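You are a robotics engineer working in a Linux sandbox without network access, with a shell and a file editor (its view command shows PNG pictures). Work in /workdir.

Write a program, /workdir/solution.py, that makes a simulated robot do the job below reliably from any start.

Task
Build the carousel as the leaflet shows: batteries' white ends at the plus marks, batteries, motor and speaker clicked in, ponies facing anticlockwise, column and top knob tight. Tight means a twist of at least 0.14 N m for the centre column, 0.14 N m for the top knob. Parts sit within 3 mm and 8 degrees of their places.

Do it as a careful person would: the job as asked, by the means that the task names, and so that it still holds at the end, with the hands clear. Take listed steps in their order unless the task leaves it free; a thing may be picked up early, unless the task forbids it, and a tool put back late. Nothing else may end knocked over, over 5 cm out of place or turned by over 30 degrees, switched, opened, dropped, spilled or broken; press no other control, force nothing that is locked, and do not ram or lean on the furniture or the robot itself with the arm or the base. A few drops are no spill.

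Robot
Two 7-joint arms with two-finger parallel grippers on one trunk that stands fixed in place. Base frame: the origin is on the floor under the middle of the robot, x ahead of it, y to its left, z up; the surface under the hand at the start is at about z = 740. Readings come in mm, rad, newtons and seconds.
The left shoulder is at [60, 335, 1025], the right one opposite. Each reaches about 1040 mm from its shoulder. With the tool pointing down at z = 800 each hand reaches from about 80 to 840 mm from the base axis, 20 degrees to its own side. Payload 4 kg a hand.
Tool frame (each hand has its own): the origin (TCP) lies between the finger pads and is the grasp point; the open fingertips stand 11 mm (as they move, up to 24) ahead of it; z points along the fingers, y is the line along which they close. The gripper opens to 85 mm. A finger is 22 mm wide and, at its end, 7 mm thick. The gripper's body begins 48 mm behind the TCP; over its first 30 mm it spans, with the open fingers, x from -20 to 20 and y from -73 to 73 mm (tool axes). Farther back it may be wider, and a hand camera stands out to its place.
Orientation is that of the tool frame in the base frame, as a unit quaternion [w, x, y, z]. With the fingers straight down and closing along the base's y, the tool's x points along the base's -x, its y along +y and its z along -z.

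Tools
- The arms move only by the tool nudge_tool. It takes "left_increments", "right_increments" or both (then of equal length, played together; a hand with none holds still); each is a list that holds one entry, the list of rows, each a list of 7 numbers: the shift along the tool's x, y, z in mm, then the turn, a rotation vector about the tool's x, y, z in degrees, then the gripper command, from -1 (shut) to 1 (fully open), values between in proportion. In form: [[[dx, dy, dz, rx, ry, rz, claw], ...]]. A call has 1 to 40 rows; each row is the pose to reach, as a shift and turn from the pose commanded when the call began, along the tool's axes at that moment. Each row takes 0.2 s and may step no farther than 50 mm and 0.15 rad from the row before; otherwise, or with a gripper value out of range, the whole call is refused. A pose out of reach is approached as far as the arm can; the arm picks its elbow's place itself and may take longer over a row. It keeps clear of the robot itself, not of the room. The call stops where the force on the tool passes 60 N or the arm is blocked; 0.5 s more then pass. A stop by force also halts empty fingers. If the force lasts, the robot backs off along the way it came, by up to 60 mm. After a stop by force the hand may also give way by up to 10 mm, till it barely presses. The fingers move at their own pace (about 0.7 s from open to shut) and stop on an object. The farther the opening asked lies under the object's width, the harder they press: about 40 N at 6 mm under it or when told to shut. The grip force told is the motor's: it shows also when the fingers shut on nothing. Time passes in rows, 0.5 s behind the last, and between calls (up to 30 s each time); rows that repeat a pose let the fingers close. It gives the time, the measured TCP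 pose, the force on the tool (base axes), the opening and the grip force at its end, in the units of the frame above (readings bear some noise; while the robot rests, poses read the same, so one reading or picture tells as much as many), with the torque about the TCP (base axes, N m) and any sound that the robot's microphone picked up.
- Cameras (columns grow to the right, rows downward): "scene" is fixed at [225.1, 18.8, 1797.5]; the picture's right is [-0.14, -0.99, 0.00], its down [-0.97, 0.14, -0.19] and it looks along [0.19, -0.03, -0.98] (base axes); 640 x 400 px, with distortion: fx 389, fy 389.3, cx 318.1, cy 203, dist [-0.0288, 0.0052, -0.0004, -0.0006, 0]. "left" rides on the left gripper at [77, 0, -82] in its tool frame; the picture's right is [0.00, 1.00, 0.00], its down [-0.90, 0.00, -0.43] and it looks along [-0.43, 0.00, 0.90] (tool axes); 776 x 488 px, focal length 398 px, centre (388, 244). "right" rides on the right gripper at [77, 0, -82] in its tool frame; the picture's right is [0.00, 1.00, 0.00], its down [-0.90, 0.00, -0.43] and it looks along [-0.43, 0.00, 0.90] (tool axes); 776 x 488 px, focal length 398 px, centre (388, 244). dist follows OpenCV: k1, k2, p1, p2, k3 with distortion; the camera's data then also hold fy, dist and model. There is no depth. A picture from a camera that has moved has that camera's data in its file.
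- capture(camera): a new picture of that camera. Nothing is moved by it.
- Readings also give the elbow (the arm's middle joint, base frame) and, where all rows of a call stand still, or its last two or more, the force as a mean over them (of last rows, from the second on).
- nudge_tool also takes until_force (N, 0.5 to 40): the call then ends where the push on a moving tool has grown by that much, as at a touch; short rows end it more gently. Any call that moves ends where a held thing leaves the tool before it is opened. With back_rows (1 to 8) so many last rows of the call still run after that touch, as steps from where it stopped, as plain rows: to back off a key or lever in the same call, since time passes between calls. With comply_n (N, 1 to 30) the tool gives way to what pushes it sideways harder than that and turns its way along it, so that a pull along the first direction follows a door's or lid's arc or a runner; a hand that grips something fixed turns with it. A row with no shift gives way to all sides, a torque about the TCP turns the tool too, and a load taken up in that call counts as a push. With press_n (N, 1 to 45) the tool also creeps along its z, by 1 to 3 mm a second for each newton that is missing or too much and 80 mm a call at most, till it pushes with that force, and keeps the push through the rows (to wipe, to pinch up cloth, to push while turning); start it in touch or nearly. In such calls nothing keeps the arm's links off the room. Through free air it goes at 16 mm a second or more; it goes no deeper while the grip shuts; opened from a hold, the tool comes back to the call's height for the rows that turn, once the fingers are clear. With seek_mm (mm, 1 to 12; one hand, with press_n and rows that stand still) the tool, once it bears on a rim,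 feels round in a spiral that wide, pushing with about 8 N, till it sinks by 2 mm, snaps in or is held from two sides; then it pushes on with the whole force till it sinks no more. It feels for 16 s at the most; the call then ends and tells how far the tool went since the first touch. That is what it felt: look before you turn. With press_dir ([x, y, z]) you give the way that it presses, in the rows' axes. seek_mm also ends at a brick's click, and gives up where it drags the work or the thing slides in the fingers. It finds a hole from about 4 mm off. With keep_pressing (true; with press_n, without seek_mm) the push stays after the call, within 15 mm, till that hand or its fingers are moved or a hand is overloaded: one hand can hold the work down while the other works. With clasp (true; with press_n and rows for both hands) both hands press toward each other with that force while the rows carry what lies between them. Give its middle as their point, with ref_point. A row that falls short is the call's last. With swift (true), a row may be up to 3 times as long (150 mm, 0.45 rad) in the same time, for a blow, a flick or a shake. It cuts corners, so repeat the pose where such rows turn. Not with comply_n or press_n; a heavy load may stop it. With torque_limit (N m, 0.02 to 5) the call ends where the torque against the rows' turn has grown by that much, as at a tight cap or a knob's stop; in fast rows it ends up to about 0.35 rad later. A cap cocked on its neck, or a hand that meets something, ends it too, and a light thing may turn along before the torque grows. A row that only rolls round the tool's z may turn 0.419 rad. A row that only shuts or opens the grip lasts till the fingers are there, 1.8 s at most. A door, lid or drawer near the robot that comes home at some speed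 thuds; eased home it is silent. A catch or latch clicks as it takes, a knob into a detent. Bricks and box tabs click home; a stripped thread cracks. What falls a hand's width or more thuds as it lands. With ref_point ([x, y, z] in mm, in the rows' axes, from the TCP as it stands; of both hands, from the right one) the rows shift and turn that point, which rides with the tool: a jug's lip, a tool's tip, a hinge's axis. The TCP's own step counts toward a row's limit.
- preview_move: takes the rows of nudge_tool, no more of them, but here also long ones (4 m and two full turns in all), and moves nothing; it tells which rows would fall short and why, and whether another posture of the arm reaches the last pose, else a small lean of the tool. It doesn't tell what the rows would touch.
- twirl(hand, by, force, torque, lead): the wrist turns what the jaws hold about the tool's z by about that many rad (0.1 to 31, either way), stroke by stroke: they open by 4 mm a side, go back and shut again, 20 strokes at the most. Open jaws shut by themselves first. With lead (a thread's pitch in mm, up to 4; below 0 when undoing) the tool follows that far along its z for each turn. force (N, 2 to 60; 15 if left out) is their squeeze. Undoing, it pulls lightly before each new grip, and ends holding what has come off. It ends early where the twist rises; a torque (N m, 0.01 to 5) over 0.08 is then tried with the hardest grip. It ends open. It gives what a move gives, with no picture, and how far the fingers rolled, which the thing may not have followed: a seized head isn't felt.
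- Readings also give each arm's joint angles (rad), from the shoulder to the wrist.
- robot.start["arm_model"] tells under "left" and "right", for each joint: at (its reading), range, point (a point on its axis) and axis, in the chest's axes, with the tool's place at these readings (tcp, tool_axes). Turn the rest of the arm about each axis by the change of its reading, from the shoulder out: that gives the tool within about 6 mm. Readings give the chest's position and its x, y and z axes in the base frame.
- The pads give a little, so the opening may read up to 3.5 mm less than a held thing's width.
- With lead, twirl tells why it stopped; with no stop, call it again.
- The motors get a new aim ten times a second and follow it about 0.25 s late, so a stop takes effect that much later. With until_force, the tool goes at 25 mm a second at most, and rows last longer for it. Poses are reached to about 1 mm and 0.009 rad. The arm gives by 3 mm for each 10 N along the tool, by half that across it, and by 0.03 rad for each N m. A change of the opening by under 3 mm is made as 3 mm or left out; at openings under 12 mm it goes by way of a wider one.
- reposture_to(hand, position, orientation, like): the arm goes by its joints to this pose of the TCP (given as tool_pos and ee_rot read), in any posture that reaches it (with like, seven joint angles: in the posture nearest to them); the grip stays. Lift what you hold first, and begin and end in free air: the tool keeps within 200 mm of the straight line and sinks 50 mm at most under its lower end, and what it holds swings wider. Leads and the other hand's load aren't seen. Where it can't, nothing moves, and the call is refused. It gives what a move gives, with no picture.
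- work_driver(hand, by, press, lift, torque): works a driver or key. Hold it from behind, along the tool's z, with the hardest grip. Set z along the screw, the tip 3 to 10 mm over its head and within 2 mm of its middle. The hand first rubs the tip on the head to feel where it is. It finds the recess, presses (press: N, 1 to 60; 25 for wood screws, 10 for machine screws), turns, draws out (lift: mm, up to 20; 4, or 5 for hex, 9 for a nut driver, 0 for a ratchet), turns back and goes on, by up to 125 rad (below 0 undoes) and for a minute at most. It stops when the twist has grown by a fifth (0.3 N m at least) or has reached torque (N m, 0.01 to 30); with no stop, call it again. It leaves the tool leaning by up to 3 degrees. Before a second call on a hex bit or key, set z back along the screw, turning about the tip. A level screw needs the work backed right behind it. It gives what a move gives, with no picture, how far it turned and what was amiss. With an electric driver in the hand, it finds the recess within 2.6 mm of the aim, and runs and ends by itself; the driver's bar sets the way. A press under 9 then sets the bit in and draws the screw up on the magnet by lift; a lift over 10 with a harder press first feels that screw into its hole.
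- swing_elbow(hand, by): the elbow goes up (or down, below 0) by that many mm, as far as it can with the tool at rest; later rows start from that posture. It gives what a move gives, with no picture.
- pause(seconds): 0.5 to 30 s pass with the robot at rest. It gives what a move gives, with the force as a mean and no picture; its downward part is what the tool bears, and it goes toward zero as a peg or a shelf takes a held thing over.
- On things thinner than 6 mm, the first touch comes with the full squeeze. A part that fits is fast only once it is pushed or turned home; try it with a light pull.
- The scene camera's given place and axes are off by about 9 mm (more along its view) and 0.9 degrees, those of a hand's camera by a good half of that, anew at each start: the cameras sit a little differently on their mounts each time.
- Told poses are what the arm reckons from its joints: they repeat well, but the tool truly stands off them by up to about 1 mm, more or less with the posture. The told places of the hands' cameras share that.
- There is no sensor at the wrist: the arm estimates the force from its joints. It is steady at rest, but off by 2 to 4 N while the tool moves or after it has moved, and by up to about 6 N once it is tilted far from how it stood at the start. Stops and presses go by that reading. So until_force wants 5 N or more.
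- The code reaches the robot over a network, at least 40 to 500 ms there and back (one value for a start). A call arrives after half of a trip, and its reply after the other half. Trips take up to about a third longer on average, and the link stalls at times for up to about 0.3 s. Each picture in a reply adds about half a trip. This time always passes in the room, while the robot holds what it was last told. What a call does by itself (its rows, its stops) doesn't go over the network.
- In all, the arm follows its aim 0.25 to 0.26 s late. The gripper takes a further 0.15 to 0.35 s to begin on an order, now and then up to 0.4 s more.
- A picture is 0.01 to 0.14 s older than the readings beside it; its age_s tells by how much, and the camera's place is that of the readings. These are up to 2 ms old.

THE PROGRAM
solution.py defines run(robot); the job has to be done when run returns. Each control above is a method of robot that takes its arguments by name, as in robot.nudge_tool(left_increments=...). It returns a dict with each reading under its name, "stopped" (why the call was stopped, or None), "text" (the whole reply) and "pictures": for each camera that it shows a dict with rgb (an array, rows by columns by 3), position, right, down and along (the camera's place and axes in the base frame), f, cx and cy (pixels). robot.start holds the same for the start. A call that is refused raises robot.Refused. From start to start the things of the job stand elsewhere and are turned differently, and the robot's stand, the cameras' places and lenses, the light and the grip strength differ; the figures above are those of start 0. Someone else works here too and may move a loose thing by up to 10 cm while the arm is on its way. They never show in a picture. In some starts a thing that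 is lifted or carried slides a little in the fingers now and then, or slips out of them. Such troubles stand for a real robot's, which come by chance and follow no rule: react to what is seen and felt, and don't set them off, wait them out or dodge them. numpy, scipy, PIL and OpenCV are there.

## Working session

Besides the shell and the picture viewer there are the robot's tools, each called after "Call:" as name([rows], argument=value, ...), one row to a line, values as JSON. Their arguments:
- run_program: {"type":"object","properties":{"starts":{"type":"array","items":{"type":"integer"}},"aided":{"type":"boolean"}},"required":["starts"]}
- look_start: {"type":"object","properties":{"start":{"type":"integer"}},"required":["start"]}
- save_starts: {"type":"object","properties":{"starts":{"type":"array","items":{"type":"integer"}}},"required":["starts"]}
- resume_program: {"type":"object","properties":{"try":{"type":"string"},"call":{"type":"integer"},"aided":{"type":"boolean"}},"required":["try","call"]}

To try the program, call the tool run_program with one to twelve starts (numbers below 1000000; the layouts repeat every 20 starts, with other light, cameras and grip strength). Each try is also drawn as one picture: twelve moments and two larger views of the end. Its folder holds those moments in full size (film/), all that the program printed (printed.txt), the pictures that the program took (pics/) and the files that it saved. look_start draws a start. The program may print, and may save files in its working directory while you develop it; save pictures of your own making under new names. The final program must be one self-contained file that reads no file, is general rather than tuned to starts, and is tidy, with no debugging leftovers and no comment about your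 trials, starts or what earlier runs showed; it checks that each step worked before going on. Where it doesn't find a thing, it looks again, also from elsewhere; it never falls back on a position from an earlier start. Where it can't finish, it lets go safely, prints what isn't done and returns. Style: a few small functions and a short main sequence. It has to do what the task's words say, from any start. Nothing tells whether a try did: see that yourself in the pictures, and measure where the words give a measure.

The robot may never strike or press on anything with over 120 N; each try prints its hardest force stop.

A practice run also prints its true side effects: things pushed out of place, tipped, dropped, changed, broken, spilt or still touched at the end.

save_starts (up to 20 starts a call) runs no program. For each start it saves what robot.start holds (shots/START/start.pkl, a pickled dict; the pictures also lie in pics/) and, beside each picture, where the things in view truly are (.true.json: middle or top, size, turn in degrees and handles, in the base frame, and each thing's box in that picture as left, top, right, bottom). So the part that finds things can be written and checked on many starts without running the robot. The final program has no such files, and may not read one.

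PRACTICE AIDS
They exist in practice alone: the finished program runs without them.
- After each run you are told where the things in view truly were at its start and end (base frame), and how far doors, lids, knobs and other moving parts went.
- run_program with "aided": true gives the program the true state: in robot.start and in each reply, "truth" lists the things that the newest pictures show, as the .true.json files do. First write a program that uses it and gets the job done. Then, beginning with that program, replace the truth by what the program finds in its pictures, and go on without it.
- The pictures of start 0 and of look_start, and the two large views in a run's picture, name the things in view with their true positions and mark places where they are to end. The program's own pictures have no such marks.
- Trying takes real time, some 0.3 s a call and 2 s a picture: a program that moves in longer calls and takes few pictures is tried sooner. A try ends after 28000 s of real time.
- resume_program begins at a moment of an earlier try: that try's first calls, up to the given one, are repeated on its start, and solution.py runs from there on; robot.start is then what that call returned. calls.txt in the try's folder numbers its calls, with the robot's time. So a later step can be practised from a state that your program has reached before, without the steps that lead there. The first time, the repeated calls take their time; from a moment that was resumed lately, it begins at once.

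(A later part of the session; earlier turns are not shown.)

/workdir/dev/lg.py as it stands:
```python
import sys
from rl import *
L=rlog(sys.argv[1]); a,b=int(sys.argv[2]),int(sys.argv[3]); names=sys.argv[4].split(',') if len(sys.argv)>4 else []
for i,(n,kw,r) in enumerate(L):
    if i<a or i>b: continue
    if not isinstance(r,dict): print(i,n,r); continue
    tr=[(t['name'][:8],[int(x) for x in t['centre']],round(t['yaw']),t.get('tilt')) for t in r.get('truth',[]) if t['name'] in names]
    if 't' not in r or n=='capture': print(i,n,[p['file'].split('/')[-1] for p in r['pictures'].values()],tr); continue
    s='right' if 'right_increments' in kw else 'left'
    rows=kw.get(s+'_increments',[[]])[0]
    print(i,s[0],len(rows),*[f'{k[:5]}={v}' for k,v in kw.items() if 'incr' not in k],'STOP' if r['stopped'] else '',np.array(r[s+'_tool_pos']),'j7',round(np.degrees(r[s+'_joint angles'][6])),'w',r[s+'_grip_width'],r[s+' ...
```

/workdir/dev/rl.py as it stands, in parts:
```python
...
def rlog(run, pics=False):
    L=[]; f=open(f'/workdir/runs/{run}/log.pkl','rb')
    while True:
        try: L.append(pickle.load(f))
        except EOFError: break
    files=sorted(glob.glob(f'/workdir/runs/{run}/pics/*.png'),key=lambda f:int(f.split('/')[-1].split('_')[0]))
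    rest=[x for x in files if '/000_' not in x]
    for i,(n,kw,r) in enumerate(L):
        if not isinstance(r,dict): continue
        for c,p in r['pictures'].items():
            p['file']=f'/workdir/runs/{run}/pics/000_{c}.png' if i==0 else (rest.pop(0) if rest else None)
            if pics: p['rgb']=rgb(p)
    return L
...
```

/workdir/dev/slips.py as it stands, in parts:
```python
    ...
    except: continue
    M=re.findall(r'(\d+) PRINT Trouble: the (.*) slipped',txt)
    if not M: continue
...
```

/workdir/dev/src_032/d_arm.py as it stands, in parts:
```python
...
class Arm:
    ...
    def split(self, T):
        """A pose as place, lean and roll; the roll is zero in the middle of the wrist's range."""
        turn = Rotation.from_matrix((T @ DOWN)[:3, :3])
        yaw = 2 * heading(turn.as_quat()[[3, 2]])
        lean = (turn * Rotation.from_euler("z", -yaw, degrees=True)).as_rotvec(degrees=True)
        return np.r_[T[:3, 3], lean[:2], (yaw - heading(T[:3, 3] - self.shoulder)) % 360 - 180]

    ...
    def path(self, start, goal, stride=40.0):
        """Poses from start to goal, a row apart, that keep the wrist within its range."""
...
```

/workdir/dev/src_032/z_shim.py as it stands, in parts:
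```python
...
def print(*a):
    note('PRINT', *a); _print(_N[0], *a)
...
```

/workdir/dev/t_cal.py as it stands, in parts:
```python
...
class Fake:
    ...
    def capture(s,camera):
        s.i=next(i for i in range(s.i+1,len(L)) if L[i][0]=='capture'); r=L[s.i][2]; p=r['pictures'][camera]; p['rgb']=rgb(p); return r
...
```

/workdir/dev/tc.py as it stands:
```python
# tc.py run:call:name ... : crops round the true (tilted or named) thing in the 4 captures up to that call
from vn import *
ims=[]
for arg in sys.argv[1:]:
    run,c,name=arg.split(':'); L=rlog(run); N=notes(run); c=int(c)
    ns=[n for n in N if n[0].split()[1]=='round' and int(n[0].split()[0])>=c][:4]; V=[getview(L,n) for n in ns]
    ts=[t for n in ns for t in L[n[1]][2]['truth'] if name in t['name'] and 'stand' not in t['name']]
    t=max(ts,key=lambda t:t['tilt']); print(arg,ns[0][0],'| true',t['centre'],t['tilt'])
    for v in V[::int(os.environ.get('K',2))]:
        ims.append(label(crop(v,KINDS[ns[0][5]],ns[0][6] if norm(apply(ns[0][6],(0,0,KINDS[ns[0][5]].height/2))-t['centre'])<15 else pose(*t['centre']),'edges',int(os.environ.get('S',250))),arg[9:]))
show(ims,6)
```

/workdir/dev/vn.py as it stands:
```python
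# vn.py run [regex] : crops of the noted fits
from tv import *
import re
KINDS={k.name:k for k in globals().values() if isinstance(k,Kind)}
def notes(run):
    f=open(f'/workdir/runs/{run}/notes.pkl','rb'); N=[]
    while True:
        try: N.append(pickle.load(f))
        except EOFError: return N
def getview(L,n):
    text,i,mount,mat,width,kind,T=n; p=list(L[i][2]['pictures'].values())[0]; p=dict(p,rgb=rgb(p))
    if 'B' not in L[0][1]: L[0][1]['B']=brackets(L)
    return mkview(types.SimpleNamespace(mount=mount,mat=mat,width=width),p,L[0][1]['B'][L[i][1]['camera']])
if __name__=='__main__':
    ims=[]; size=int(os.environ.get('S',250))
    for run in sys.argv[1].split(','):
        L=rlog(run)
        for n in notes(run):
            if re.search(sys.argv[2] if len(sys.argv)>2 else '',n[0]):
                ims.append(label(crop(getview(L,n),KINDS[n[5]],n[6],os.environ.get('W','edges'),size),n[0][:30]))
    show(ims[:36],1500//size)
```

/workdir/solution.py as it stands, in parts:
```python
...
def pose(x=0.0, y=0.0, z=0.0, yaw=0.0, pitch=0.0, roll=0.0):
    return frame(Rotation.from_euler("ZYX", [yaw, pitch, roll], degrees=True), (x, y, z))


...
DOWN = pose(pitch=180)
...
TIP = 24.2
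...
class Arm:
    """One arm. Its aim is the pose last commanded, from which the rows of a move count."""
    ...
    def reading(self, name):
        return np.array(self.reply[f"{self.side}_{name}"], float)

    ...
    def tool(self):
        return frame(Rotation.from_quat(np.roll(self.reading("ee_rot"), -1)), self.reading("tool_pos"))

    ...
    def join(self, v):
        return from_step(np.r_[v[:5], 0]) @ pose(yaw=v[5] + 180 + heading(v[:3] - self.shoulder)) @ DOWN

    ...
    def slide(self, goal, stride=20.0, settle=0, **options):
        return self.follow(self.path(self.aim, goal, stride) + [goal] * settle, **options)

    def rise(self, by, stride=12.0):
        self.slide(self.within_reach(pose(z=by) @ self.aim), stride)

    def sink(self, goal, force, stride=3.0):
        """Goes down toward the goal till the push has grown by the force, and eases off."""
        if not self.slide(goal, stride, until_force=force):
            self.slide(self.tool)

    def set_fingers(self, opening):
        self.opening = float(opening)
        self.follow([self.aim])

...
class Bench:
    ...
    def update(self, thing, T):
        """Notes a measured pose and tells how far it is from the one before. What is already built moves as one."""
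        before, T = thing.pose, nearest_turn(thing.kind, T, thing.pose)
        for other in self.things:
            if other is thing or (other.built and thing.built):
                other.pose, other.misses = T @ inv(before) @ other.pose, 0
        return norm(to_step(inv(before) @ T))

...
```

```bash
cd /workdir/dev && ./nt 032_start62 660 716 | cut -c1-200; python lg.py 032_start62 672 714 "centre column" | cut -c1-220
```

```text
 660 insert turntable (0, 0) [ 0.35 0.05 -0.1 ] False z 29.90
 665 plan centre column right 0.00 True 21 [ 539. -376. 826. 0. 0. 5.] [613. -85. 872. -0. 0. 4.]
 671 gripped centre column 21.20 27.5
 672 TESTDROP centre column
 676 PRINT Trouble: the arm fell short of its goal.
 677 > stopped in row 6 (right hand): the held thing left the tool
 677 PRINT Trouble: the centre column slipped out of the fingers.
 687 round centre column 0.73 0.98 [612.78 -85.01 790.54] 0.07
 687 plan centre column right 0.00 True 21 [613. -85. 877. -0. 0. 3.] [613. -85. 872. -0. 0. 4.]
 698 round centre column 0.69 0.92 [612.98 -84.93 790.47] 0.13
 703 gripped centre column 21.20 27.5
 710 PRINT Trouble: the turntable is not where it was.
 711 PRINT Trouble: the arm fell short of its goal.
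 712 > stops so far: 1
 712 > stopped in row 6 (right hand): the arm was blocked
 712 PRINT Trouble: the arm was stopped: stopped in row 6 (right hand): the arm was blocked
 713 > stops so far: 1
 713 PRINT Trouble: the arm fell short of its goal.
 714 > stops so far: 1
 714 PRINT Trouble: the arm fell short of its goal.
 715 > stops so far: 2
 715 > stopped in row 5 (right hand): the arm was blocked
 715 PRINT Trouble: the arm was stopped: stopped in row 5 (right hand): the arm was blocked
 716 > stops so far: 2
 716 PRINT Trouble: the arm fell short of its goal.
 716 PRINT STEP FAILED 9 tries did not work
 716 PRINT Giving up, as 9 tries did not work. Not done: centre column, pony, pony, pony, pony, pony, pony, canopy, collar, top knob.

672 r 3  [ 538.6 -373.7  849. ] j7 26 w 21.2 27.6 F [-1.7, 0.1, -1.2] M 0.08 ('centre c', [539, -374, 824], -106, 0)
673 r 25  [613.9 -85.  898.3] j7 15 w 29.9 0.1 F [-0.5, 1.5, -0.7] M -0.14 ('centre c', [614, -86, 851], -70, 0)
674 r 1  [613.8 -84.9 898.3] j7 15 w 21.5 27.8 F [-0.7, 1.9, -0.8] M -0.18 ('centre c', [614, -86, 851], -70, 0)
675 capture ['728_right.png'] [('centre c', [614, -86, 851], -70, 0)]
676 r 3  [613.9 -84.9 898.2] j7 16 w 21.5 28.0 F [-6.5, 0.3, 16.5] M -0.14 ('centre c', [614, -85, 851], -70, 0)
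677 r 25 STOP [ 536.  -134.2  874.3] j7 19 w 0.0 22.5 F [0.7, 0.5, 0.1] M -0.04 ('centre c', [613, -85, 851], -73, 0)
678 r 1  [ 536.  -134.3  873.8] j7 19 w 12.8 0.1 F [1.2, 1.2, -0.4] M -0.03 ('centre c', [613, -85, 851], -73, 0)
679 r 3  [ 536.2 -134.   951. ] j7 17 w 12.8 0.0 F [0.8, 0.4, -0.4] M 0.03 ('centre c', [613, -85, 851], -73, 0)
680 r 23  [ 531.9 -143.7  889.5] j7 -101 w 80.9 0.1 F [0.6, -0.7, -0.4] M 0.05 ('centre c', [613, -85, 851], -73, 0)
681 capture ['734_right.png'] [('centre c', [613, -85, 851], -73, 0)]
682 r 15  [ 545.8 -137.6  890. ] j7 -25 w 80.9 0.1 F [0.4, -0.7, -0.4] M 0.11 ('centre c', [613, -85, 851], -73, 0)
683 capture ['736_right.png'] [('centre c', [613, -85, 851], -73, 0)]
684 r 15  [ 539.8 -125.1  889.8] j7 50 w 80.9 0.1 F [0.0, 0.2, 0.1] M 0.05 ('centre c', [613, -85, 851], -73, 0)
685 capture ['738_right.png'] [('centre c', [613, -85, 851], -73, 0)]
686 r 15  [ 527.1 -130.8  890.4] j7 127 w 80.9 0.0 F [-1.7, 0.9, 1.0] M 0.01 ('centre c', [613, -85, 851], -73, 0)
687 capture ['740_right.png'] [('centre c', [613, -85, 851], -73, 0)]
688 r 2  [ 526.4 -130.5  941.7] j7 129 w 80.9 0.0 F [2.7, 0.9, -0.7] M -0.03 ('centre c', [613, -85, 851], -73, 0)
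689 r 21  [613.2 -84.6 904.8] j7 13 w 80.9 0.0 F [0.4, 1.2, 0.1] M 0.1 ('centre c', [613, -85, 851], -73, 0)
690 capture ['743_right.png'] [('centre c', [613, -85, 851], -73, 0)]
691 r 21  [609.3 -94.2 890.6] j7 -111 w 80.9 0.0 F [0.7, 2.7, -1.2] M 0.06 ('centre c', [613, -85, 851], -73, 0)
692 capture ['745_right.png'] [('centre c', [613, -85, 851], -73, 0)]
693 r 15  [622.2 -89.  889.8] j7 -31 w 80.9 0.1 F [0.2, 1.7, -0.3] M 0.2 ('centre c', [613, -85, 851], -73, 0)
694 capture ['747_right.png'] [('centre c', [613, -85, 851], -73, 0)]
695 r 15  [616.7 -75.6 890.3] j7 48 w 80.9 0.0 F [0.3, -0.6, -0.3] M -0.03 ('centre c', [613, -85, 851], -73, 0)
696 capture ['749_right.png'] [('centre c', [613, -85, 851], -73, 0)]
697 r 15  [603.1 -81.  889.6] j7 129 w 80.9 0.1 F [-1.2, 0.4, 0.8] M 0.08 ('centre c', [613, -85, 851], -73, 0)
698 capture ['751_right.png'] [('centre c', [613, -85, 851], -73, 0)]
699 r 1  [603.1 -81.  889.6] j7 129 w 28.4 0.1 F [-1.2, 0.4, 0.8] M 0.07 ('centre c', [613, -85, 851], -73, 0)
700 r 3  [602.9 -80.9 953.4] j7 129 w 28.4 0.1 F [1.7, 0.9, -0.9] M -0.18 ('centre c', [613, -85, 851], -73, 0)
701 r 20  [613.8 -85.  945.3] j7 10 w 28.4 0.0 F [0.4, 1.3, 1.0] M -0.04 ('centre c', [613, -85, 851], -73, 0)
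702 r 15 until=10  [612.1 -85.6 875.9] j7 12 w 28.4 0.0 F [0.8, 1.6, -0.3] M 0.03 ('centre c', [613, -85, 851], -73, 0)
703 r 1  [612.5 -85.3 876.2] j7 12 w 21.2 27.5 F [0.0, 1.9, -0.6] M 0.11 ('centre c', [613, -85, 851], -73, 0)
704 r 3  [612.5 -85.8 898.5] j7 11 w 21.2 27.9 F [1.8, 3.1, -3.2] M 0.03 ('centre c', [613, -86, 874], -73, 0)
705 r 4  [613.3 -84.8 897.8] j7 12 w 21.2 27.9 F [1.6, 3.6, -1.8] M -0.02 ('centre c', [614, -85, 873], -72, 1)
706 capture ['760_right.png'] [('centre c', [614, -85, 873], -72, 1)]
707 r 4  [612.6 -85.  906.7] j7 12 w 21.2 28.5 F [0.2, -0.2, -4.8] M 0.06 ('centre c', [614, -85, 882], -72, 0)
708 capture ['762_right.png'] [('centre c', [614, -85, 882], -72, 0)]
709 r 4  [613.3 -85.  897.6] j7 12 w 21.2 27.4 F [0.4, 1.1, -2.8] M -0.16 ('centre c', [614, -85, 873], -72, 0)
710 capture ['764_right.png'] [('centre c', [614, -85, 873], -72, 0)]
711 r 12  [660.7  20.2 871.6] j7 -24 w 20.9 27.7 F [-6.5, -4.0, 26.9] M 0.02 ('centre c', [660, 20, 851], -101, 0)
712 r 6 STOP [663.4  21.  864.7] j7 -24 w 21.2 27.5 F [-2.2, -0.6, 0.7] M -0.03 ('centre c', [661, 20, 851], -101, 0)
713 r 5  [663.5  21.1 864.5] j7 -24 w 21.2 27.7 F [-2.6, -3.6, 20.5] M -0.08 ('centre c', [661, 21, 851], -101, 0)
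714 r 5  [663.6  21.2 864.4] j7 -24 w 21.2 28.0 F [-2.9, -4.4, 41.3] M -0.01 ('centre c', [661, 21, 851], -101, 0)
```

```bash
cd /workdir/dev && awk '$1>=660 && $1<=711' ../runs/032_start62/notes.txt | grep -v round | cut -c1-200; S=370 python vn.py 032_start62 '^ *(675|690|706|708|710) '
```

```text
 660 insert turntable (0, 0) [ 0.35  0.05 -0.1 ] False z 29.90
 665 confirm [0.61 0.24 0.   0.   0.   0.12] 0.94
 665 plan centre column right 0.00 True 21 [ 539. -376.  826.    0.    0.    5.] [613. -85. 872.  -0.   0.   4.]
 667 sight centre column 0.80 0.78 [-0.42  1.03  0.    0.    0.    0.  ]
 671 gripped centre column 21.20 27.5
 672 TESTDROP centre column
 675 hold centre column [ 2.74 -0.23  0.   -0.06  0.33 -0.  ] 0.23
 675 sight turntable 0.63 0.83 [ 0.39 -0.07  0.    0.    0.    0.13]
 676 PRINT Trouble: the arm fell short of its goal.
 677    > stopped in row 6 (right hand): the held thing left the tool; the commanded pose is now the measured one
 677 PRINT Trouble: the centre column slipped out of the fingers.
 687 plan centre column right 0.00 True 21 [613. -85. 877.  -0.   0.   3.] [613. -85. 872.  -0.   0.   4.]
 690 sight turntable 0.45 0.74 [-0.52  0.05  0.    0.    0.    0.14]
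 703 gripped centre column 21.20 27.5
 706 hold centre column [ 0.33 -0.12 -0.04 -0.16  0.51  0.  ] 0.63
 706 sight turntable 0.24 0.16 [0.83 0.41 0.   0.   0.   0.8 ]
 706 sight turntable 0.28 0.15 [-2.56 -8.05  0.    0.    0.   -6.04]
 706 sight turntable 0.27 0.16 [-3.08 -8.3   0.    0.    0.   -6.43]
 708 hold centre column [ 0.03 -0.   -0.03 -0.02 -0.   -0.  ] 0.64
 708 sight turntable 0.29 0.11 [ 0.09 -1.18  0.    0.    0.    4.57]
 708 sight turntable 0.27 0.16 [-5.2  -9.51  0.    0.    0.   -3.14]
 708 sight turntable 0.26 0.17 [-5.67 -9.8   0.    0.    0.   -2.74]
 710 hold centre column [ 0.02 -0.01 -0.03  0.02  0.01  0.  ] 0.65
 710 sight turntable 0.29 0.11 [0.13 0.13 0.   0.   0.   2.21]
 710 sight turntable 0.29 0.23 [-8.94 -8.82  0.    0.    0.    6.68]
 710 sight turntable 0.33 0.17 [-2.12 -4.42  0.    0.    0.   -7.25]
 710 PRINT Trouble: the turntable is not where it was.
 711 PRINT Trouble: the arm fell short of its goal.
```

View /tmp/a.png

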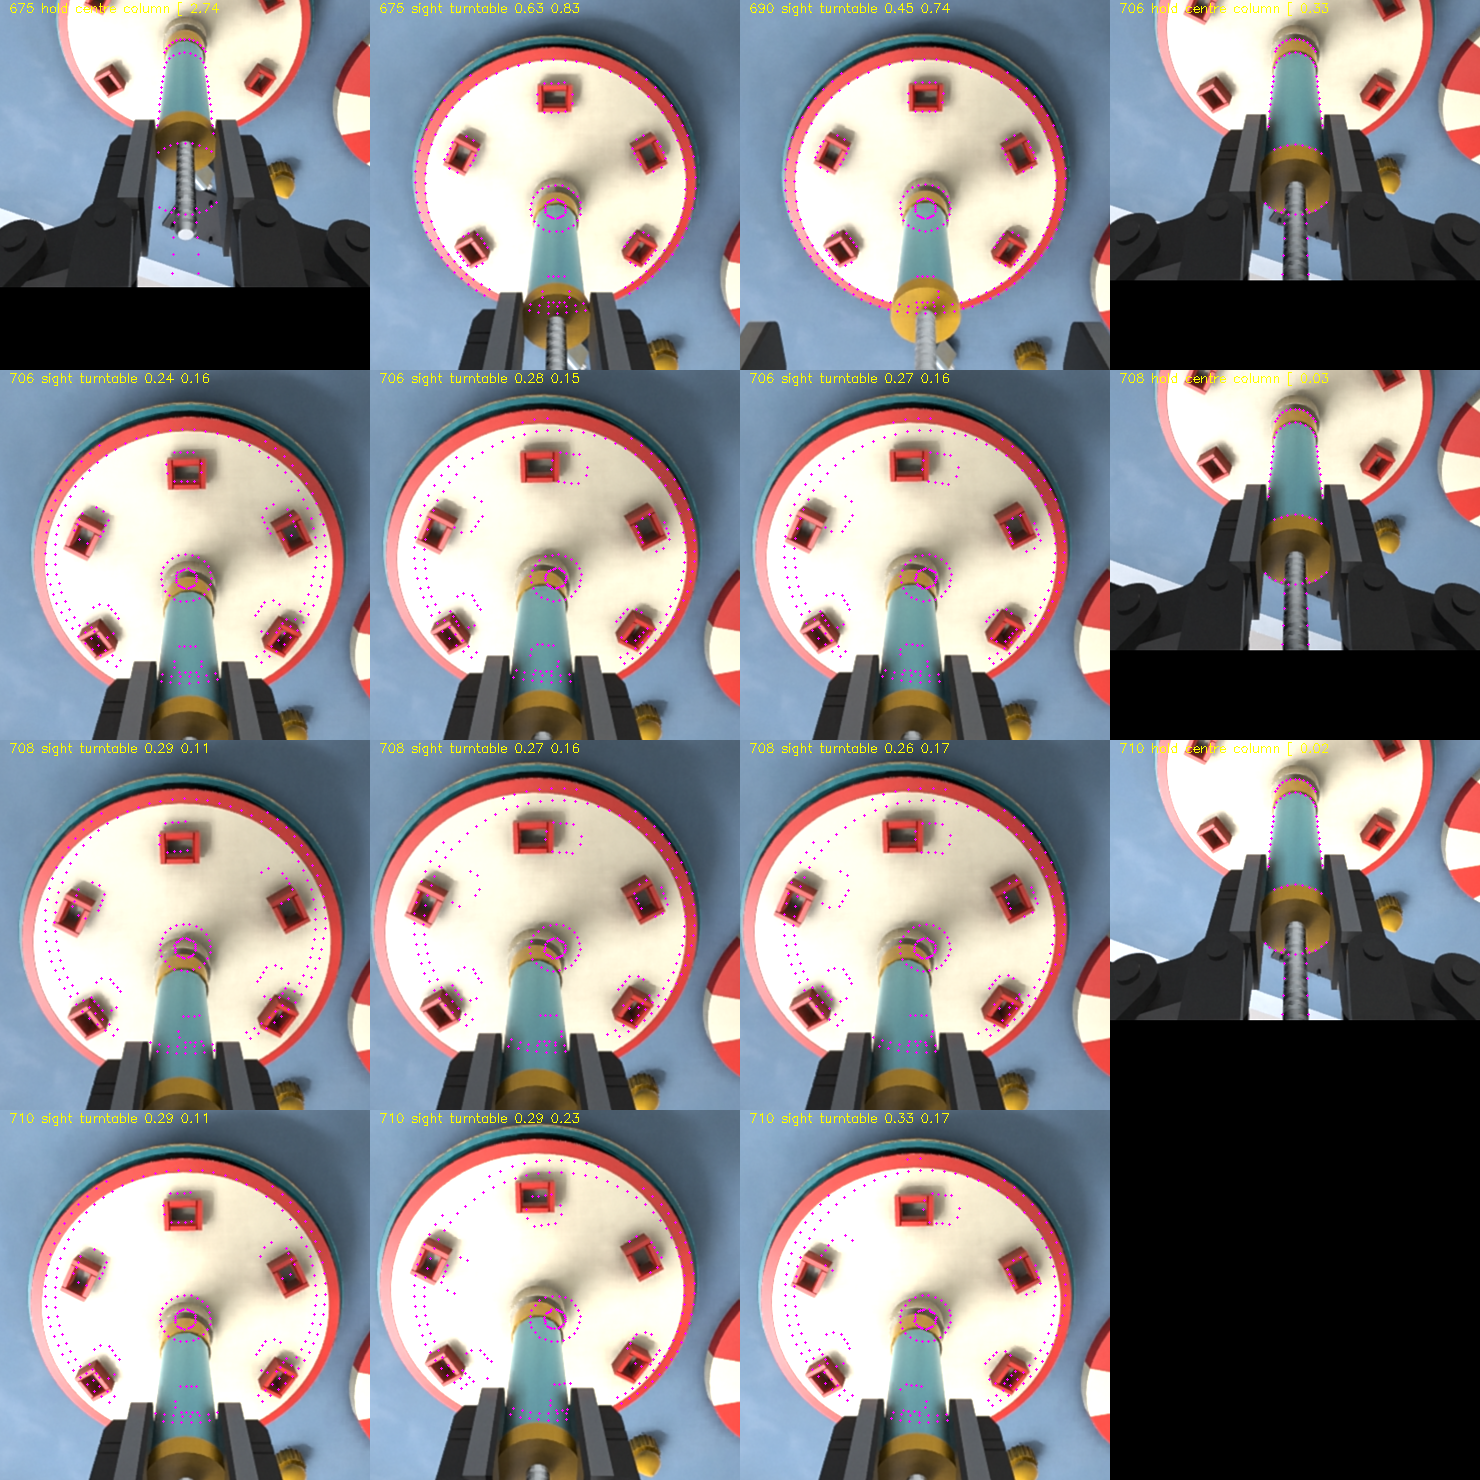

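```bash
cd /workdir/dev && for a in "020_start0 333 338" "027_start46 330 335" "030_start49 331 336" "030_start105 319 325"; do set -- $a; ./nt $1 $(($2-6)) $3; python lg.py $1 $2 $3 | cut -c1-200; grep -c "gripped pony" ../runs/$1/notes.txt; grep "gripped pony" ../runs/$1/notes.txt | tr '\n' ';'; done; ./nt 030_start105 95 103;  python lg.py 030_start105 96 103
```

```text
 329 plan pony right 0.95 [343. 21. 837. -0. 0. -51.] [ 547. -113. 866. -0. 0. 59.]
 336 gripped pony 4.80 36.8
 337 PRINT Trouble: the pony slipped out of the fingers.

333 r 1  [343.5  20.9 884.4] j7 -71 w 19.2 0.0 F [1.0, 0.2, -0.6] M 0.1
334 r 4  [341.4  19.7 859.2] j7 -73 w 19.2 0.0 F [1.5, 0.1, 0.8] M -0.01
335 r 6 until=10  [340.9  20.1 837.2] j7 -74 w 19.2 0.0 F [0.7, 1.6, 2.1] M 0.02
336 r 1  [341.   20.1 837.4] j7 -74 w 4.8 36.8 F [1.0, 1.6, 2.3] M 0.01
337 r 3  [341.3  19.8 859.9] j7 -73 w 0.0 24.9 F [0.8, 0.9, 0.6] M -0.16
338 r 1  [341.1  19.7 859.9] j7 -73 w 12.8 0.2 F [0.7, 0.9, 0.6] M -0.15
5
 267 gripped pony 4.80 37.0; 284 gripped pony 4.80 37.0; 301 gripped pony 4.80 36.7; 318 gripped pony 4.80 37.0; 336 gripped pony 4.80 36.8; 326 plan pony left 6.08 True [504. 384. 837. -0. -0. 138.] [693. 60. 866. 0. 0. -30.]
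 333 gripped pony 4.80 33.1
 334 > stopped in row 3 (left hand): the held thing left the tool
 334 PRINT Trouble: the pony slipped out of the fingers.
 335 plan pony left -39.18 True [501. 385. 837. -0. -0. 136.] [693. 60. 866. 0. 0. -30.]

330 l 1  [504.4 384.1 884.5] j7 -120 w 18.8 0.1 F [3.5, -1.3, -1.2] M -0.14
331 l 4  [500.8 385.2 861.1] j7 -116 w 18.8 0.1 F [1.2, -1.5, 0.5] M -0.1
332 l 6 until=10  [501.5 385.3 837.5] j7 -115 w 18.8 0.0 F [1.8, -2.2, -1.1] M -0.11
333 l 1  [501.5 385.3 837.4] j7 -115 w 4.8 33.1 F [1.8, -2.2, -0.8] M -0.11
334 l 3 STOP [500.9 385.  859.2] j7 -116 w 0.0 29.1 F [1.8, -0.7, -0.2] M -0.07
335 l 1  [501.  385.1 859.3] j7 -116 w 12.7 0.0 F [1.9, -0.6, 0.0] M -0.07
7
 247 gripped pony 4.80 32.9; 264 gripped pony 4.80 32.7; 281 gripped pony 4.80 32.7; 298 gripped pony 4.80 33.0; 315 gripped pony 4.80 32.4; 333 gripped pony 4.80 33.1; 350 gripped pony 4.80 33.4; 328 plan pony left 1.87 True [458. 347. 837. 0. 0. -21.] [652. 101. 866. -0. 0. 102.]
 334 gripped pony 4.90 34.4
 335 > stopped in row 3 (left hand): the held thing left the tool
 335 PRINT Trouble: the pony slipped out of the fingers.
 336 plan pony left -43.13 True [454. 343. 837. 0. 0. -22.] [652. 101. 866. -0. 0. 102.]

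331 l 1  [457.7 346.9 884.4] j7 22 w 19.1 0.0 F [-0.3, 0.0, 0.2] M 0.04
332 l 4  [454.6 343.2 860.9] j7 22 w 19.1 0.1 F [0.3, 1.3, 2.0] M 0.15
333 l 6 until=10  [454.3 342.5 837.1] j7 23 w 19.1 0.1 F [-1.3, 1.7, 1.5] M 0.06
334 l 1  [454.4 342.8 837.4] j7 23 w 4.9 34.4 F [-1.3, 2.1, 1.5] M 0.15
335 l 3 STOP [454.5 342.8 860. ] j7 23 w 0.0 29.1 F [-1.1, 1.0, -3.1] M -0.12
336 l 1  [454.6 343.  860. ] j7 23 w 12.8 0.1 F [-1.1, 0.9, -3.0] M -0.12
7
 248 gripped pony 4.90 34.4; 266 gripped pony 4.90 34.1; 283 gripped pony 4.90 34.2; 300 gripped pony 4.90 33.5; 317 gripped pony 4.90 34.1; 334 gripped pony 4.90 34.4; 352 gripped pony 4.90 34.1; 316 plan pony left 0.42 True [424. 418. 837. -0. 0. -2.] [607. 158. 866. 0. -0. -80.]
 322 gripped pony 4.80 40.4
 324 > stopped in row 4 (left hand): the held thing left the tool
 324 PRINT Trouble: the pony slipped out of the fingers.
 325 plan pony left -44.58 True [425. 419. 837. -0. 0. -4.] [607. 158. 866. 0. -0. -80.]

319 l 1  [424.7 418.4 885.2] j7 -2 w 19.2 0.0 F [1.7, 1.5, -0.3] M 0.18
320 l 4  [424.2 417.8 860.9] j7 -2 w 19.2 0.0 F [1.8, 1.2, 0.8] M 0.17
321 l 6 until=10  [423.9 417.4 837.5] j7 -2 w 19.2 0.0 F [1.6, 0.0, -0.7] M 0.14
322 l 1  [424.  417.5 837.7] j7 -2 w 4.8 40.4 F [1.6, 0.2, -0.8] M 0.14
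323 l 3  [424.2 417.9 859.8] j7 -1 w 4.8 41.0 F [1.8, 1.7, 0.0] M -0.04
324 l 5 STOP [424.8 418.3 906.6] j7 0 w 0.0 32.3 F [1.6, 0.7, 1.8] M 0.04
325 l 1  [424.7 418.3 906.5] j7 0 w 12.8 0.0 F [1.9, 0.6, 0.7] M 0.07
7
 265 gripped pony 4.80 41.1; 288 gripped pony 4.80 39.7; 305 gripped pony 4.80 40.7; 322 gripped pony 4.80 40.4; 340 gripped pony 4.80 40.6; 358 gripped pony 4.80 41.1; 375 gripped pony 4.80 41.1; 97 gripped battery 14.00 43.4
 102 > stopped in row 3 (left hand): the held thing left the tool
 102 PRINT Trouble: the battery slipped out of the fingers.
 103 plan battery left -30.74 False [594. 147. 767. 0. -0. -75.] [420. 80. 767. -0. 0. 61.]

96 l 5 until=10  [ 457.4 -127.1  767.2] j7 114 w 27.6 0.0 F [1.2, 0.4, 0.9] M 0.15
97 l 1  [ 457.5 -127.2  767.5] j7 114 w 14.0 43.4 F [1.1, 0.3, 1.1] M 0.13
98 l 3  [ 458.  -127.5  789.5] j7 114 w 14.0 43.4 F [-0.5, -0.4, 0.1] M -0.15
99 l 4  [ 457.2 -127.2  838.5] j7 116 w 14.0 43.6 F [1.5, 0.0, 1.6] M -0.33
100 l 28  [594.2 147.5 800.5] j7 -14 w 14.0 44.0 F [-0.5, -0.3, 1.4] M 0.15
101 capture ['125_left.png'] []
102 l 3 STOP [594.4 147.2 790.6] j7 -14 w 0.0 33.7 F [0.8, -0.2, 1.4] M -0.14
103 l 1  [594.3 147.2 790.6] j7 -14 w 12.8 0.0 F [1.1, -0.5, 0.6] M -0.15
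```

```bash
cd /workdir/dev && cat > drops.py <<'E'
# drops.py runprefix : where each test drop began and how the part came to lie
from rl import *
import glob,os,re,sys
for d in sorted(glob.glob('/workdir/runs/'+sys.argv[1]+'_*')):
    run=os.path.basename(d); txt=open(d+'/notes.txt').read(); L=rlog(run)
    M=re.findall(r'(\d+) TESTDROP (.*)',txt)
    for c,name in M:
        if len(sys.argv)>2 and name not in sys.argv[2]: continue
        c=int(c); nm=name.split()[-1]
        ts=lambda k:[t for t in L[min(k,len(L)-1)][2].get('truth',[]) if nm in t['name'] and 'stand' not in t['name']] if isinstance(L[min(k,len(L)-1)][2],dict) else []
        old=[t['centre'] for t in ts(c)] or [[0,0,0]]
        new=[t for k in range(c+14,c+3,-1) for t in ts(k) if min(np.linalg.norm(np.array(old)-t['centre'],axis=1))>3][:1]
        base=[t['centre'] for k in range(c+14,0,-1) if isinstance(L[min(k,len(L)-1)][2],dict) for t in L[min(k,len(L)-1)][2].get('truth',[]) if 'base' in t['name']][0]
        end=[int(n) for n in re.findall(r'(\d+) (?:confirm|PRINT STEP)',txt) if int(n)>c][:1] or [9999]
        tr=[n for n in re.findall(r'(\d+) PRINT Trouble',txt) if c<int(n)<=end[0]]
        print(run[4:],c,name,[(int(np.linalg.norm(np.subtract(t['centre'],base)[:2])),int(t['centre'][2]-740),t.get('tilt')) for t in new],'calls',end[0]-c,'troubles',len(tr)-1,'FAILED' if f'{end[0]} PRINT STEP' in txt else '')
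E
python drops.py 031 "motor speaker collar battery centre column top knob canopy"; python drops.py 032; ./nt 032_start64 69 260 | grep -v round | cut -c1-130
```

```text
start61 68 battery [(164, 7, 32)] calls 36 troubles 0 
start61 113 speaker [(50, 11, 0)] calls 39 troubles 0 
start61 160 motor [(37, 13, 0)] calls 41 troubles 0 
start61 324 centre column [(394, 11, 90)] calls 89 troubles 0 
start61 955 canopy [(49, 117, 61)] calls 23 troubles 7 FAILED
start62 50 battery [(143, 7, 137)] calls 103 troubles 1 
start62 179 speaker [(171, 6, 0)] calls 36 troubles 0 
start62 222 motor [(46, 11, 0)] calls 178 troubles 8 FAILED
start62 501 centre column [(203, 11, 90)] calls 109 troubles 1 
start63 49 battery [(161, 7, 153)] calls 38 troubles 0 
start63 111 speaker [(97, 6, 0)] calls 38 troubles 0 
start63 156 motor [(55, 14, 138)] calls 313 troubles 8 FAILED
start63 571 centre column [(31, 44, 90)] calls 107 troubles 1 
start63 964 canopy [(160, 20, 0)] calls 37 troubles 0 
start63 1008 collar [(163, 4, 0)] calls 38 troubles 0 
start63 1053 top knob [(131, 15, 0)] calls 86 troubles 0 
start64 84 speaker [(136, 6, 0)] calls 36 troubles 0 
start64 132 motor [(63, 11, 180)] calls 110 troubles 8 FAILED
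start64 347 centre column [(191, 11, 90)] calls 157 troubles 3 
start67 66 battery [(217, 7, 13)] calls 38 troubles 0 
start67 111 speaker [(137, 6, 0)] calls 36 troubles 0 
start67 154 motor [(125, 7, 0)] calls 38 troubles 0 
start67 315 centre column [(338, 11, 90)] calls 111 troubles 0 
start67 998 canopy [(162, 20, 0)] calls 39 troubles 0 
start67 1045 collar [(114, 4, 180)] calls 48 troubles 0 
start67 1101 top knob [] calls 75 troubles 0 
start71 50 battery [(93, 7, 155)] calls 54 troubles 1 
start71 171 speaker [(101, 6, 0)] calls 38 troubles 0 
start71 216 motor [(39, 14, 21)] calls 41 troubles 0 
start71 354 centre column [(241, 11, 90)] calls 169 troubles 8 FAILED
start40 49 battery [(107, 7, 5)] calls 42 troubles 0 
start40 140 speaker [(118, 6, 0)] calls 39 troubles 0 
start40 186 motor [(133, 7, 0)] calls 39 troubles 0 
start40 232 crown gear [(163, 8, 0)] calls 36 troubles 0 
start40 278 turntable [(277, 8, 0)] calls 36 troubles 0 
start40 322 centre column [(177, 11, 90)] calls 81 troubles 0 
start40 411 pony [(157, 6, 90)] calls 85 troubles 0 
start40 504 pony [(100, 21, 77)] calls 59 troubles 0 
start40 572 pony [(33, 76, 32)] calls 66 troubles 0 
start40 646 pony [(135, 42, 0)] calls 41 troubles 0 
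start40 734 canopy [(161, 20, 0)] calls 65 troubles 1 
start40 808 collar [(114, 4, 0)] calls 44 troubles 0 
start40 859 top knob [] calls 102 troubles 0 
start61 50 battery [(64, 11, 48)] calls 171 troubles 8 FAILED
start62 50 battery [(230, 7, 12)] calls 86 troubles 2 
start62 190 speaker [(173, 6, 0)] calls 37 troubles 0 
start62 238 motor [(130, 10, 124)] calls 312 troubles 8 FAILED
start62 560 crown gear [(386, 8, 0)] calls 37 troubles 0 
start62 607 turntable [(1, 38, 0)] calls 58 troubles 0 
start62 672 centre column [(0, 111, 0)] calls 44 troubles 8 FAILED
start64 67 battery [(87, 7, 71)] calls 234 troubles 6 
start64 308 speaker [(50, 11, 0)] calls 43 troubles 0 
start64 364 motor [(237, 7, 0)] calls 39 troubles 0 
start64 412 crown gear [(127, 8, 0)] calls 38 troubles 0 
start64 459 turntable [(189, 8, 0)] calls 36 troubles 0 
start64 502 centre column [(35, 43, 87)] calls 163 troubles 8 FAILED
start67 48 battery [(122, 7, 28)] calls 37 troubles 0 
start67 110 speaker [(98, 14, 90)] calls 276 troubles 8 FAILED
start67 396 motor [(61, 14, 101)] calls 309 troubles 8 FAILED
start71 50 battery [(52, 11, 63)] calls 41 troubles 0 
start71 117 speaker [(106, 6, 0)] calls 38 troubles 0 
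start71 162 motor [(49, 14, 124)] calls 306 troubles 8 FAILED
start71 477 crown gear [(106, 8, 0)] calls 37 troubles 0 
start71 525 turntable [(177, 8, 0)] calls 37 troubles 0 
start71 570 centre column [(135, 11, 90)] calls 106 troubles 0 
start71 702 pony [(312, 11, 102)] calls 109 troubles 0 
start71 819 pony [(53, 76, 0)] calls 47 troubles 0 
start71 874 pony [(141, 21, 77)] calls 58 troubles 0 
start71 960 pony [(163, 21, 77)] calls 132 troubles 0 
start71 1104 canopy [(1, 132, 0)] calls 59 troubles 0 
start71 1171 collar [(298, 10, 90)] calls 330 troubles 8 FAILED
 69 PRINT Trouble: the battery slipped out of the fingers.
 79 plan battery left 117.80 True 14 [543. 78. 768. 4. 7. -0.] [591. 110. 776. 0. 8. 23.]
 92 PRINT Trouble: the fingers met something beside the battery.
 101 plan battery left 126.80 True 14 [543. 78. 769. 4. 7. -0.] [591. 110. 776. 0. 8. 23.]
 114 PRINT Trouble: the fingers met something beside the battery.
 123 plan battery left 98.71 False 0.00 [563. 39. 770. 17. 10. -29.] [551. 61. 770. 17. 10. -31.]
 135 plan battery right 15.25 False 49 [526. 102. 768. -0. -0. 19.] [480. 80. 767. -0. 0. 17.]
 148 PRINT Trouble: the fingers met something beside the battery.
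 159 plan battery left 111.40 True 14 [530. 92. 769. -3. -7. 2.] [584. 110. 776. -0. -8. 23.]
 172 PRINT Trouble: the fingers met something beside the battery.
 181 plan battery right 118.50 False 0.00 [546. 53. 769. 10. -17. -9.] [533. 74. 769. 10. -17. -11.]
 194 plan battery right 21.77 False 49 [520. 106. 769. 12. -6. 20.] [497. 55. 769. 13. -6. 23.]
 206 PRINT Trouble: the fingers met something beside the battery.
 216 plan battery left 112.00 True 14 [524. 103. 768. -4. -7. -0.] [584. 117. 776. -0. -8. 21.]
 229 PRINT Trouble: the fingers met something beside the battery.
 238 plan battery right 93.50 False 0.00 [493. 121. 767. -0. 0. 13.] [515. 109. 767. -0. 0. 16.]
 252 plan battery right 14.87 False 49 [549. 89. 767. -0. -0. 22.] [500. 60. 767. -0. 0. 21.]
```

```bash
cd /workdir/dev && ls tests; cat rl.py tv.py; cat t_round.py; head -c 1500 replay.py; sed -n 45,56p ../runs/032_start61/calls.txt; cat ed.py
```

```text
drop.py
old_drop.py
repost.py
import pickle, glob, numpy as np, cv2, os
np.set_printoptions(precision=2,suppress=True,linewidth=200)
def rlog(run, pics=False):
    L=[]; f=open(f'/workdir/runs/{run}/log.pkl','rb')
    while True:
        try: L.append(pickle.load(f))
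        except EOFError: break
    files=sorted(glob.glob(f'/workdir/runs/{run}/pics/*.png'),key=lambda f:int(f.split('/')[-1].split('_')[0]))
    rest=[x for x in files if '/000_' not in x]
    for i,(n,kw,r) in enumerate(L):
        if not isinstance(r,dict): continue
        for c,p in r['pictures'].items():
            p['file']=f'/workdir/runs/{run}/pics/000_{c}.png' if i==0 else (rest.pop(0) if rest else None)
            if pics: p['rgb']=rgb(p)
    return L
def rgb(p): return cv2.imread(p['file'])[:,:,::-1].copy()
def extra(r): return [l for l in r['text'].split('\n') if not l.startswith(('t:','left_','right_','chest')) and 'allow a turn' not in l] if isinstance(r,dict) else r
def show(ims,cols,out='/tmp/a.png'):
    h,w=max(i.shape[0] for i in ims),max(i.shape[1] for i in ims)
    W=np.zeros((h*((len(ims)+cols-1)//cols),w*cols,3),np.uint8)
    for k,i in enumerate(ims): W[h*(k//cols):h*(k//cols)+i.shape[0],w*(k%cols):w*(k%cols)+i.shape[1]]=i
    cv2.imwrite(out,W[:,:,::-1])
from rl import *
import json, time, sys, types
for f in ('a_geom','b_models','c_vision'): exec(open(f'/workdir/dev/src/{f}.py').read())
NAMES={'carousel base':('base',90),'crown gear':('crown gear',0),'turntable':('turntable',0),'pony':('pony',0),'striped canopy':('canopy',0),'collar':('collar',0),'battery':('battery',90),'carousel motor':('motor',-90),'speaker':('speaker',0),'centre column':('centre column',0),'top knob':('top knob',0)}
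def tpose(t):
    n,o=NAMES[t['name']]; T=pose(t['centre'][0],t['centre'][1],t['foot_top_z'][0],t['yaw']+o)
    return n,(T@pose(-6.45) if n=='motor' else T)
def told_of(p): return frame(Rotation.from_matrix(np.array([p['right'],p['down'],p['along']]).T),p['position'])
def brackets(L):
    B={'left':[],'right':[]}
    for n,kw,r in L:
        if not isinstance(r,dict): continue
        if 'left_tool_pos' in r: last=r
        for s,p in r['pictures'].items():
            if s in B: B[s].append(to_step(inv(frame(Rotation.from_quat(np.roll(last[s+'_ee_rot'],-1)),last[s+'_tool_pos']))@told_of(p)))
    return {s:from_step(np.mean(b,0)) for s,b in B.items()}
def mkview(arm,p,B):
    arm.brackets=[]; arm.tool=told_of(p)@inv(B); return View(arm,p)
def views_of(run):
    L=rlog(run); arms={s:types.SimpleNamespace(side=s,mount=np.eye(4),width=85,mat=None) for s in ('left','right')}; V=[]; truth=[]; B=brackets(L)
    for i,(n,kw,r) in enumerate(L):
        if not isinstance(r,dict): continue
        for s in arms:
            if s+'_grip_width' in r: arms[s].width=r[s+'_grip_width']
        for t in r.get('truth',[]) if i<40 else []:
            if t['name'] in NAMES:
                k,T=tpose(t)
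                if not any(k==k2 and apart(T,T2)<3 for k2,T2 in truth): truth.append((k,T))
        if n=='capture' and kw['camera']!='scene':
            p=r['pictures'][kw['camera']]; p['rgb']=rgb(p); v=mkview(arms[kw['camera']],p,B[kw['camera']]); v.i=i; V.append(v)
    for s,a in arms.items(): a.mat=mat_colour([v for v in V if v.arm is a][:6])
    return V,truth,arms
def crop(v,kind,T,what='spots',size=220,E=None):
    P=v.project(apply(T,np.vstack(kind.solids))); c=(P.min(0)+P.max(0))/2; half=(P.max(0)-P.min(0)).max()*0.62+4; sc=size/2/half
    im=cv2.warpAffine(v.rgb,np.array([[sc,0,-(c[0]-half)*sc],[0,sc,-(c[1]-half)*sc]]),(size,size),flags=cv2.INTER_CUBIC); im=np.clip(im*1.2,0,255).astype(np.uint8)
    groups=kind.spots if what=='spots' else [('e',kind.edges)] if what=='edges' else []
    for col,S in groups:
        S=moved(S,T)
        if what=='spots': Q=v.project(S[:,:3])[v.faces(T[:3,3],S[:,6:9])]
        else: Q=outline(v,S)[0]; Q=Q[v.faces(S[:,:3],S[:,6:9])&(v.clear[v.cells(Q)]>0)]
        for q in Q: cv2.circle(im,tuple(int(round(u)) for u in (q-c+half)*sc),1,(0,255,0) if col.startswith('not') else (255,0,255),-1)
    return im
def label(im,t): cv2.putText(im,t,(2,12),0,0.42,(255,255,0),1); return im
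# t_round.py run call,call.. : the all-round measurement on logged views, with the true rivals
from vn import *
os.chdir('/tmp/fake'); _crop=crop
exec(open('/workdir/solution.py').read()); print=_print; KINDS={k.name:k for k in PARTS+FIXTURES}
ims=[]
for arg in sys.argv[1:]:
  run,calls=arg.split(':'); L=rlog(run); N=notes(run)
  for c in map(int,calls.split(',')):
    ns=[n for n in N if n[0].split()[:2]==[str(c),'round']]; V=[getview(L,n) for n in ns]; kind=KINDS[ns[0][5]]
    for v in V: v.n=0
    tr={tuple(t['centre']):t for n in ns for t in L[n[1]][2]['truth'] if NAMES.get(t['name'],[0])[0]==kind.name}.values()
    ctr=np.mean([apply(v.tool,(0,0,150)) for v in V],0); me=min([t for t in tr if t['tilt']>4 or kind.count==1] or [None],key=lambda t:t and norm(t['centre'][:2]-ctr[:2]))
    b=Bench(types.SimpleNamespace(start=L[0][2])); thing=Thing(kind,pose(*ctr[:2],TABLE))
    b.things=[thing]+[Thing(kind,tpose(t)[1]) for t in tr if t is not me and t['tilt']<15]
    t0=time.time(); _N[0]=c; ch=sight_all_round(b,V,thing); print(open('notes.txt').read().split('\n')[-2],'%.0fs'%(time.time()-t0),ch<np.inf,apply(thing.pose,(0,0,kind.height/2)).round(),[(t['centre'],t['tilt']) for t in tr if t['tilt']>4])
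    if ch<np.inf: ims+=[label(crop(v,kind,thing.pose,'edges',185),str(c)) for v in V]
show(ims,8)
# replay.py run : runs solution.py against the logged replies of a run
from rl import *
import sys, resource, time, cProfile, pstats
os.makedirs('/tmp/fake',exist_ok=True); os.chdir('/tmp/fake')
exec(compile(open(sys.argv[2] if len(sys.argv)>2 else '/workdir/solution.py').read(),'sol','exec'))
L=rlog(sys.argv[1])
class Replay:
    class Refused(Exception): pass
    def __init__(s): s.start=L[0][2]; s.i=0
    def __getattr__(s,name):
        def call(**kw):
            s.i+=1; n,k,r=L[s.i]; assert n==name,(s.i,n,name)
            return dict(r,pictures={c:dict(p,rgb=rgb(p)) for c,p in r['pictures'].items()}) if n=='capture' else r
        return call
pr=cProfile.Profile(); pr.enable()
try: run(Replay())
except (AssertionError,IndexError) as e: _print('diverged',e)
pr.disable(); pstats.Stats(pr).sort_stats('cumtime').print_stats(32); _print(resource.getrusage(0).ru_maxrss/1e3,'MB')
45 152.7 s capture
46 155.0 s nudge_tool
47 156.8 s nudge_tool
48 158.7 s nudge_tool
49 160.2 s nudge_tool
50 161.6 s nudge_tool
51 167.9 s nudge_tool
52 169.4 s nudge_tool
53 170.9 s nudge_tool
54 172.5 s nudge_tool
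55 177.8 s nudge_tool
56 185.5 s nudge_tool
import re
def sub(f,a,b,n=1):
    p=f'/workdir/dev/src/{f}.py'; s=open(p).read(); assert s.count(a)>=1,('missing',a); assert n==0 or s.count(a)==n,('many',a,s.count(a)); open(p,'w').write(s.replace(a,b))
def between(f,a,b,new):
    p=f'/workdir/dev/src/{f}.py'; s=open(p).read(); i=s.index(a); j=s.index(b,i+1) if b else len(s); open(p,'w').write(s[:i]+new+s[j:])
```

```bash
cd /workdir/dev && cat > mkx.py <<'E'
# mkx.py run test : experiment build (arm layer + truth helpers)
from rl import *
import sys
s=rlog(sys.argv[1])[0][2]
src=''.join(open(f'src/{f}.py').read() for f in ('a_geom','b_models','c_vision','d_arm'))
am={k:{'point':np.array(v['point']).tolist()} for k,v in s['arm_model'].items() if k in('left','right')}
src+=f"\nEXTRA={{'arm_model':{am!r},'chest position':{list(map(float,s['chest position']))!r}}}\n"+open(f'tests/{sys.argv[2]}.py').read()
src+='\nARGS=%r\n'%(sys.argv[3:],)
open('/workdir/solution.py','w').write(src)
E
cat > tests/drag.py <<'E'
def run(robot):
    robot.start.update(EXTRA)
    side,name,top,turn=ARGS[0],ARGS[1],float(ARGS[2]),float(ARGS[3])
    arm=Arm(robot,side)
    def tr():
        r=robot.capture(camera=side); ts=[t for t in r['truth'] if name in t['name']]
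        t=min(ts,key=lambda t:norm(np.array(t['centre'][:2])-arm.tool[:2,3])); print(t['centre'],t['yaw'],t['tilt'],[(t['centre'],t['yaw']) for t in r['truth'] if 'base' in t['name']]); return t
    for mv in ARGS[4:]:
        bearing,length,press=map(float,mv.split(','))
        t=tr(); arm.set_fingers(0)
        g=min((pose(*t['centre'][:2],t['centre'][2]+top+TIP,turn+a)@DOWN for a in (0,180)),key=lambda g:abs(arm.split(g)[5]))
        arm.slide(pose(z=60)@g); arm.slide(pose(z=8)@g,settle=1)
        arm.sink(pose(z=-8)@g,5,1.5); print('touch',arm.tool[:3,3]-g[:3,3],arm.reading('contact_force'))
        goal=pose(*(pose(yaw=bearing)[:3,0]*length))@arm.aim
        if press>0: arm.slide(goal,3,press_n=press)
        else: arm.slide(pose(z=press)@goal,3,until_force=12)
        print('end',arm.tool[:3,3]-g[:3,3],arm.reading('contact_force'),arm.reply['stopped']); arm.aim=arm.tool
        arm.rise(70); arm.set_fingers(60)
    tr()
E
python lg.py 032_start67 118 121 speaker | cut -c1-170; python - <<'E'
from vn import *
L=rlog('032_start67'); print([t for t in L[120][2]['truth'] if 'speaker' in t['name']])
L=rlog('032_start62'); print([t for t in L[248][2]['truth'] if 'motor' in t['name']])
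E
python lg.py 032_start62 246 249 | cut -c1-100;  S=300 K=1 python tc.py 032_start62:245:motor 031_start62:226:motor  031_start64:136:motor; python mkx.py 032_start61 drag left battery 7 23 205,25,5 230,25,5 270,25,5
```

```text
118 capture ['142_left.png'] [('speaker', [455, 99, 754], -8, 90)]
119 l 15  [513.1  91.1 890.1] j7 -30 w 80.2 0.1 F [0.3, 1.6, 1.3] M 0.02 ('speaker', [455, 99, 754], -8, 90)
120 capture ['144_left.png'] [('speaker', [455, 99, 754], -8, 90)]
121 l 15  [500.6  98.6 890. ] j7 -107 w 80.2 0.0 F [-0.2, 0.2, 0.9] M -0.06 ('speaker', [455, 99, 754], -8, 90)
[{'name': 'speaker', 'centre': [455.0, 99.0, 754.0], 'size': [28.0, 28.0, 12.0], 'yaw': -8.0, 'tilt': 90, 'foot_top_z': [735.0, 773.0]}]
[{'name': 'carousel motor', 'centre': [505.0, -156.0, 750.0], 'size': [20.0, 37.0, 15.0], 'yaw': 152.0, 'tilt': 124, 'foot_top_z': [737.0, 762.0]}]
246 capture ['281_right.png'] []
247 r 15  [ 586.4 -137.2  890. ] j7 45 w 80.0 0.1 F [1.5, 3.6, 0.7] M 0.02
248 capture ['283_right.png'] []
249 r 15  [ 572.4 -141.5  890. ] j7 123 w 80.0 0.0 F [-0.5, 0.2, 0.2] M 0.03
032_start62:245:motor  250 round motor 0.20 0.22 [ 430.   -232.7   779.55] 4.10 | true [505.0, -156.0, 750.0] 124
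031_start62:226:motor  233 round motor 0.86 1.17 [ 580.58 -104.33  743.88] 0.83 | true [575.0, -109.0, 751.0] 0
031_start64:136:motor  143 round motor 0.15 0.15 [634.75 148.46 738.83] 1.92 | true [588.0, 90.0, 751.0] 180
```

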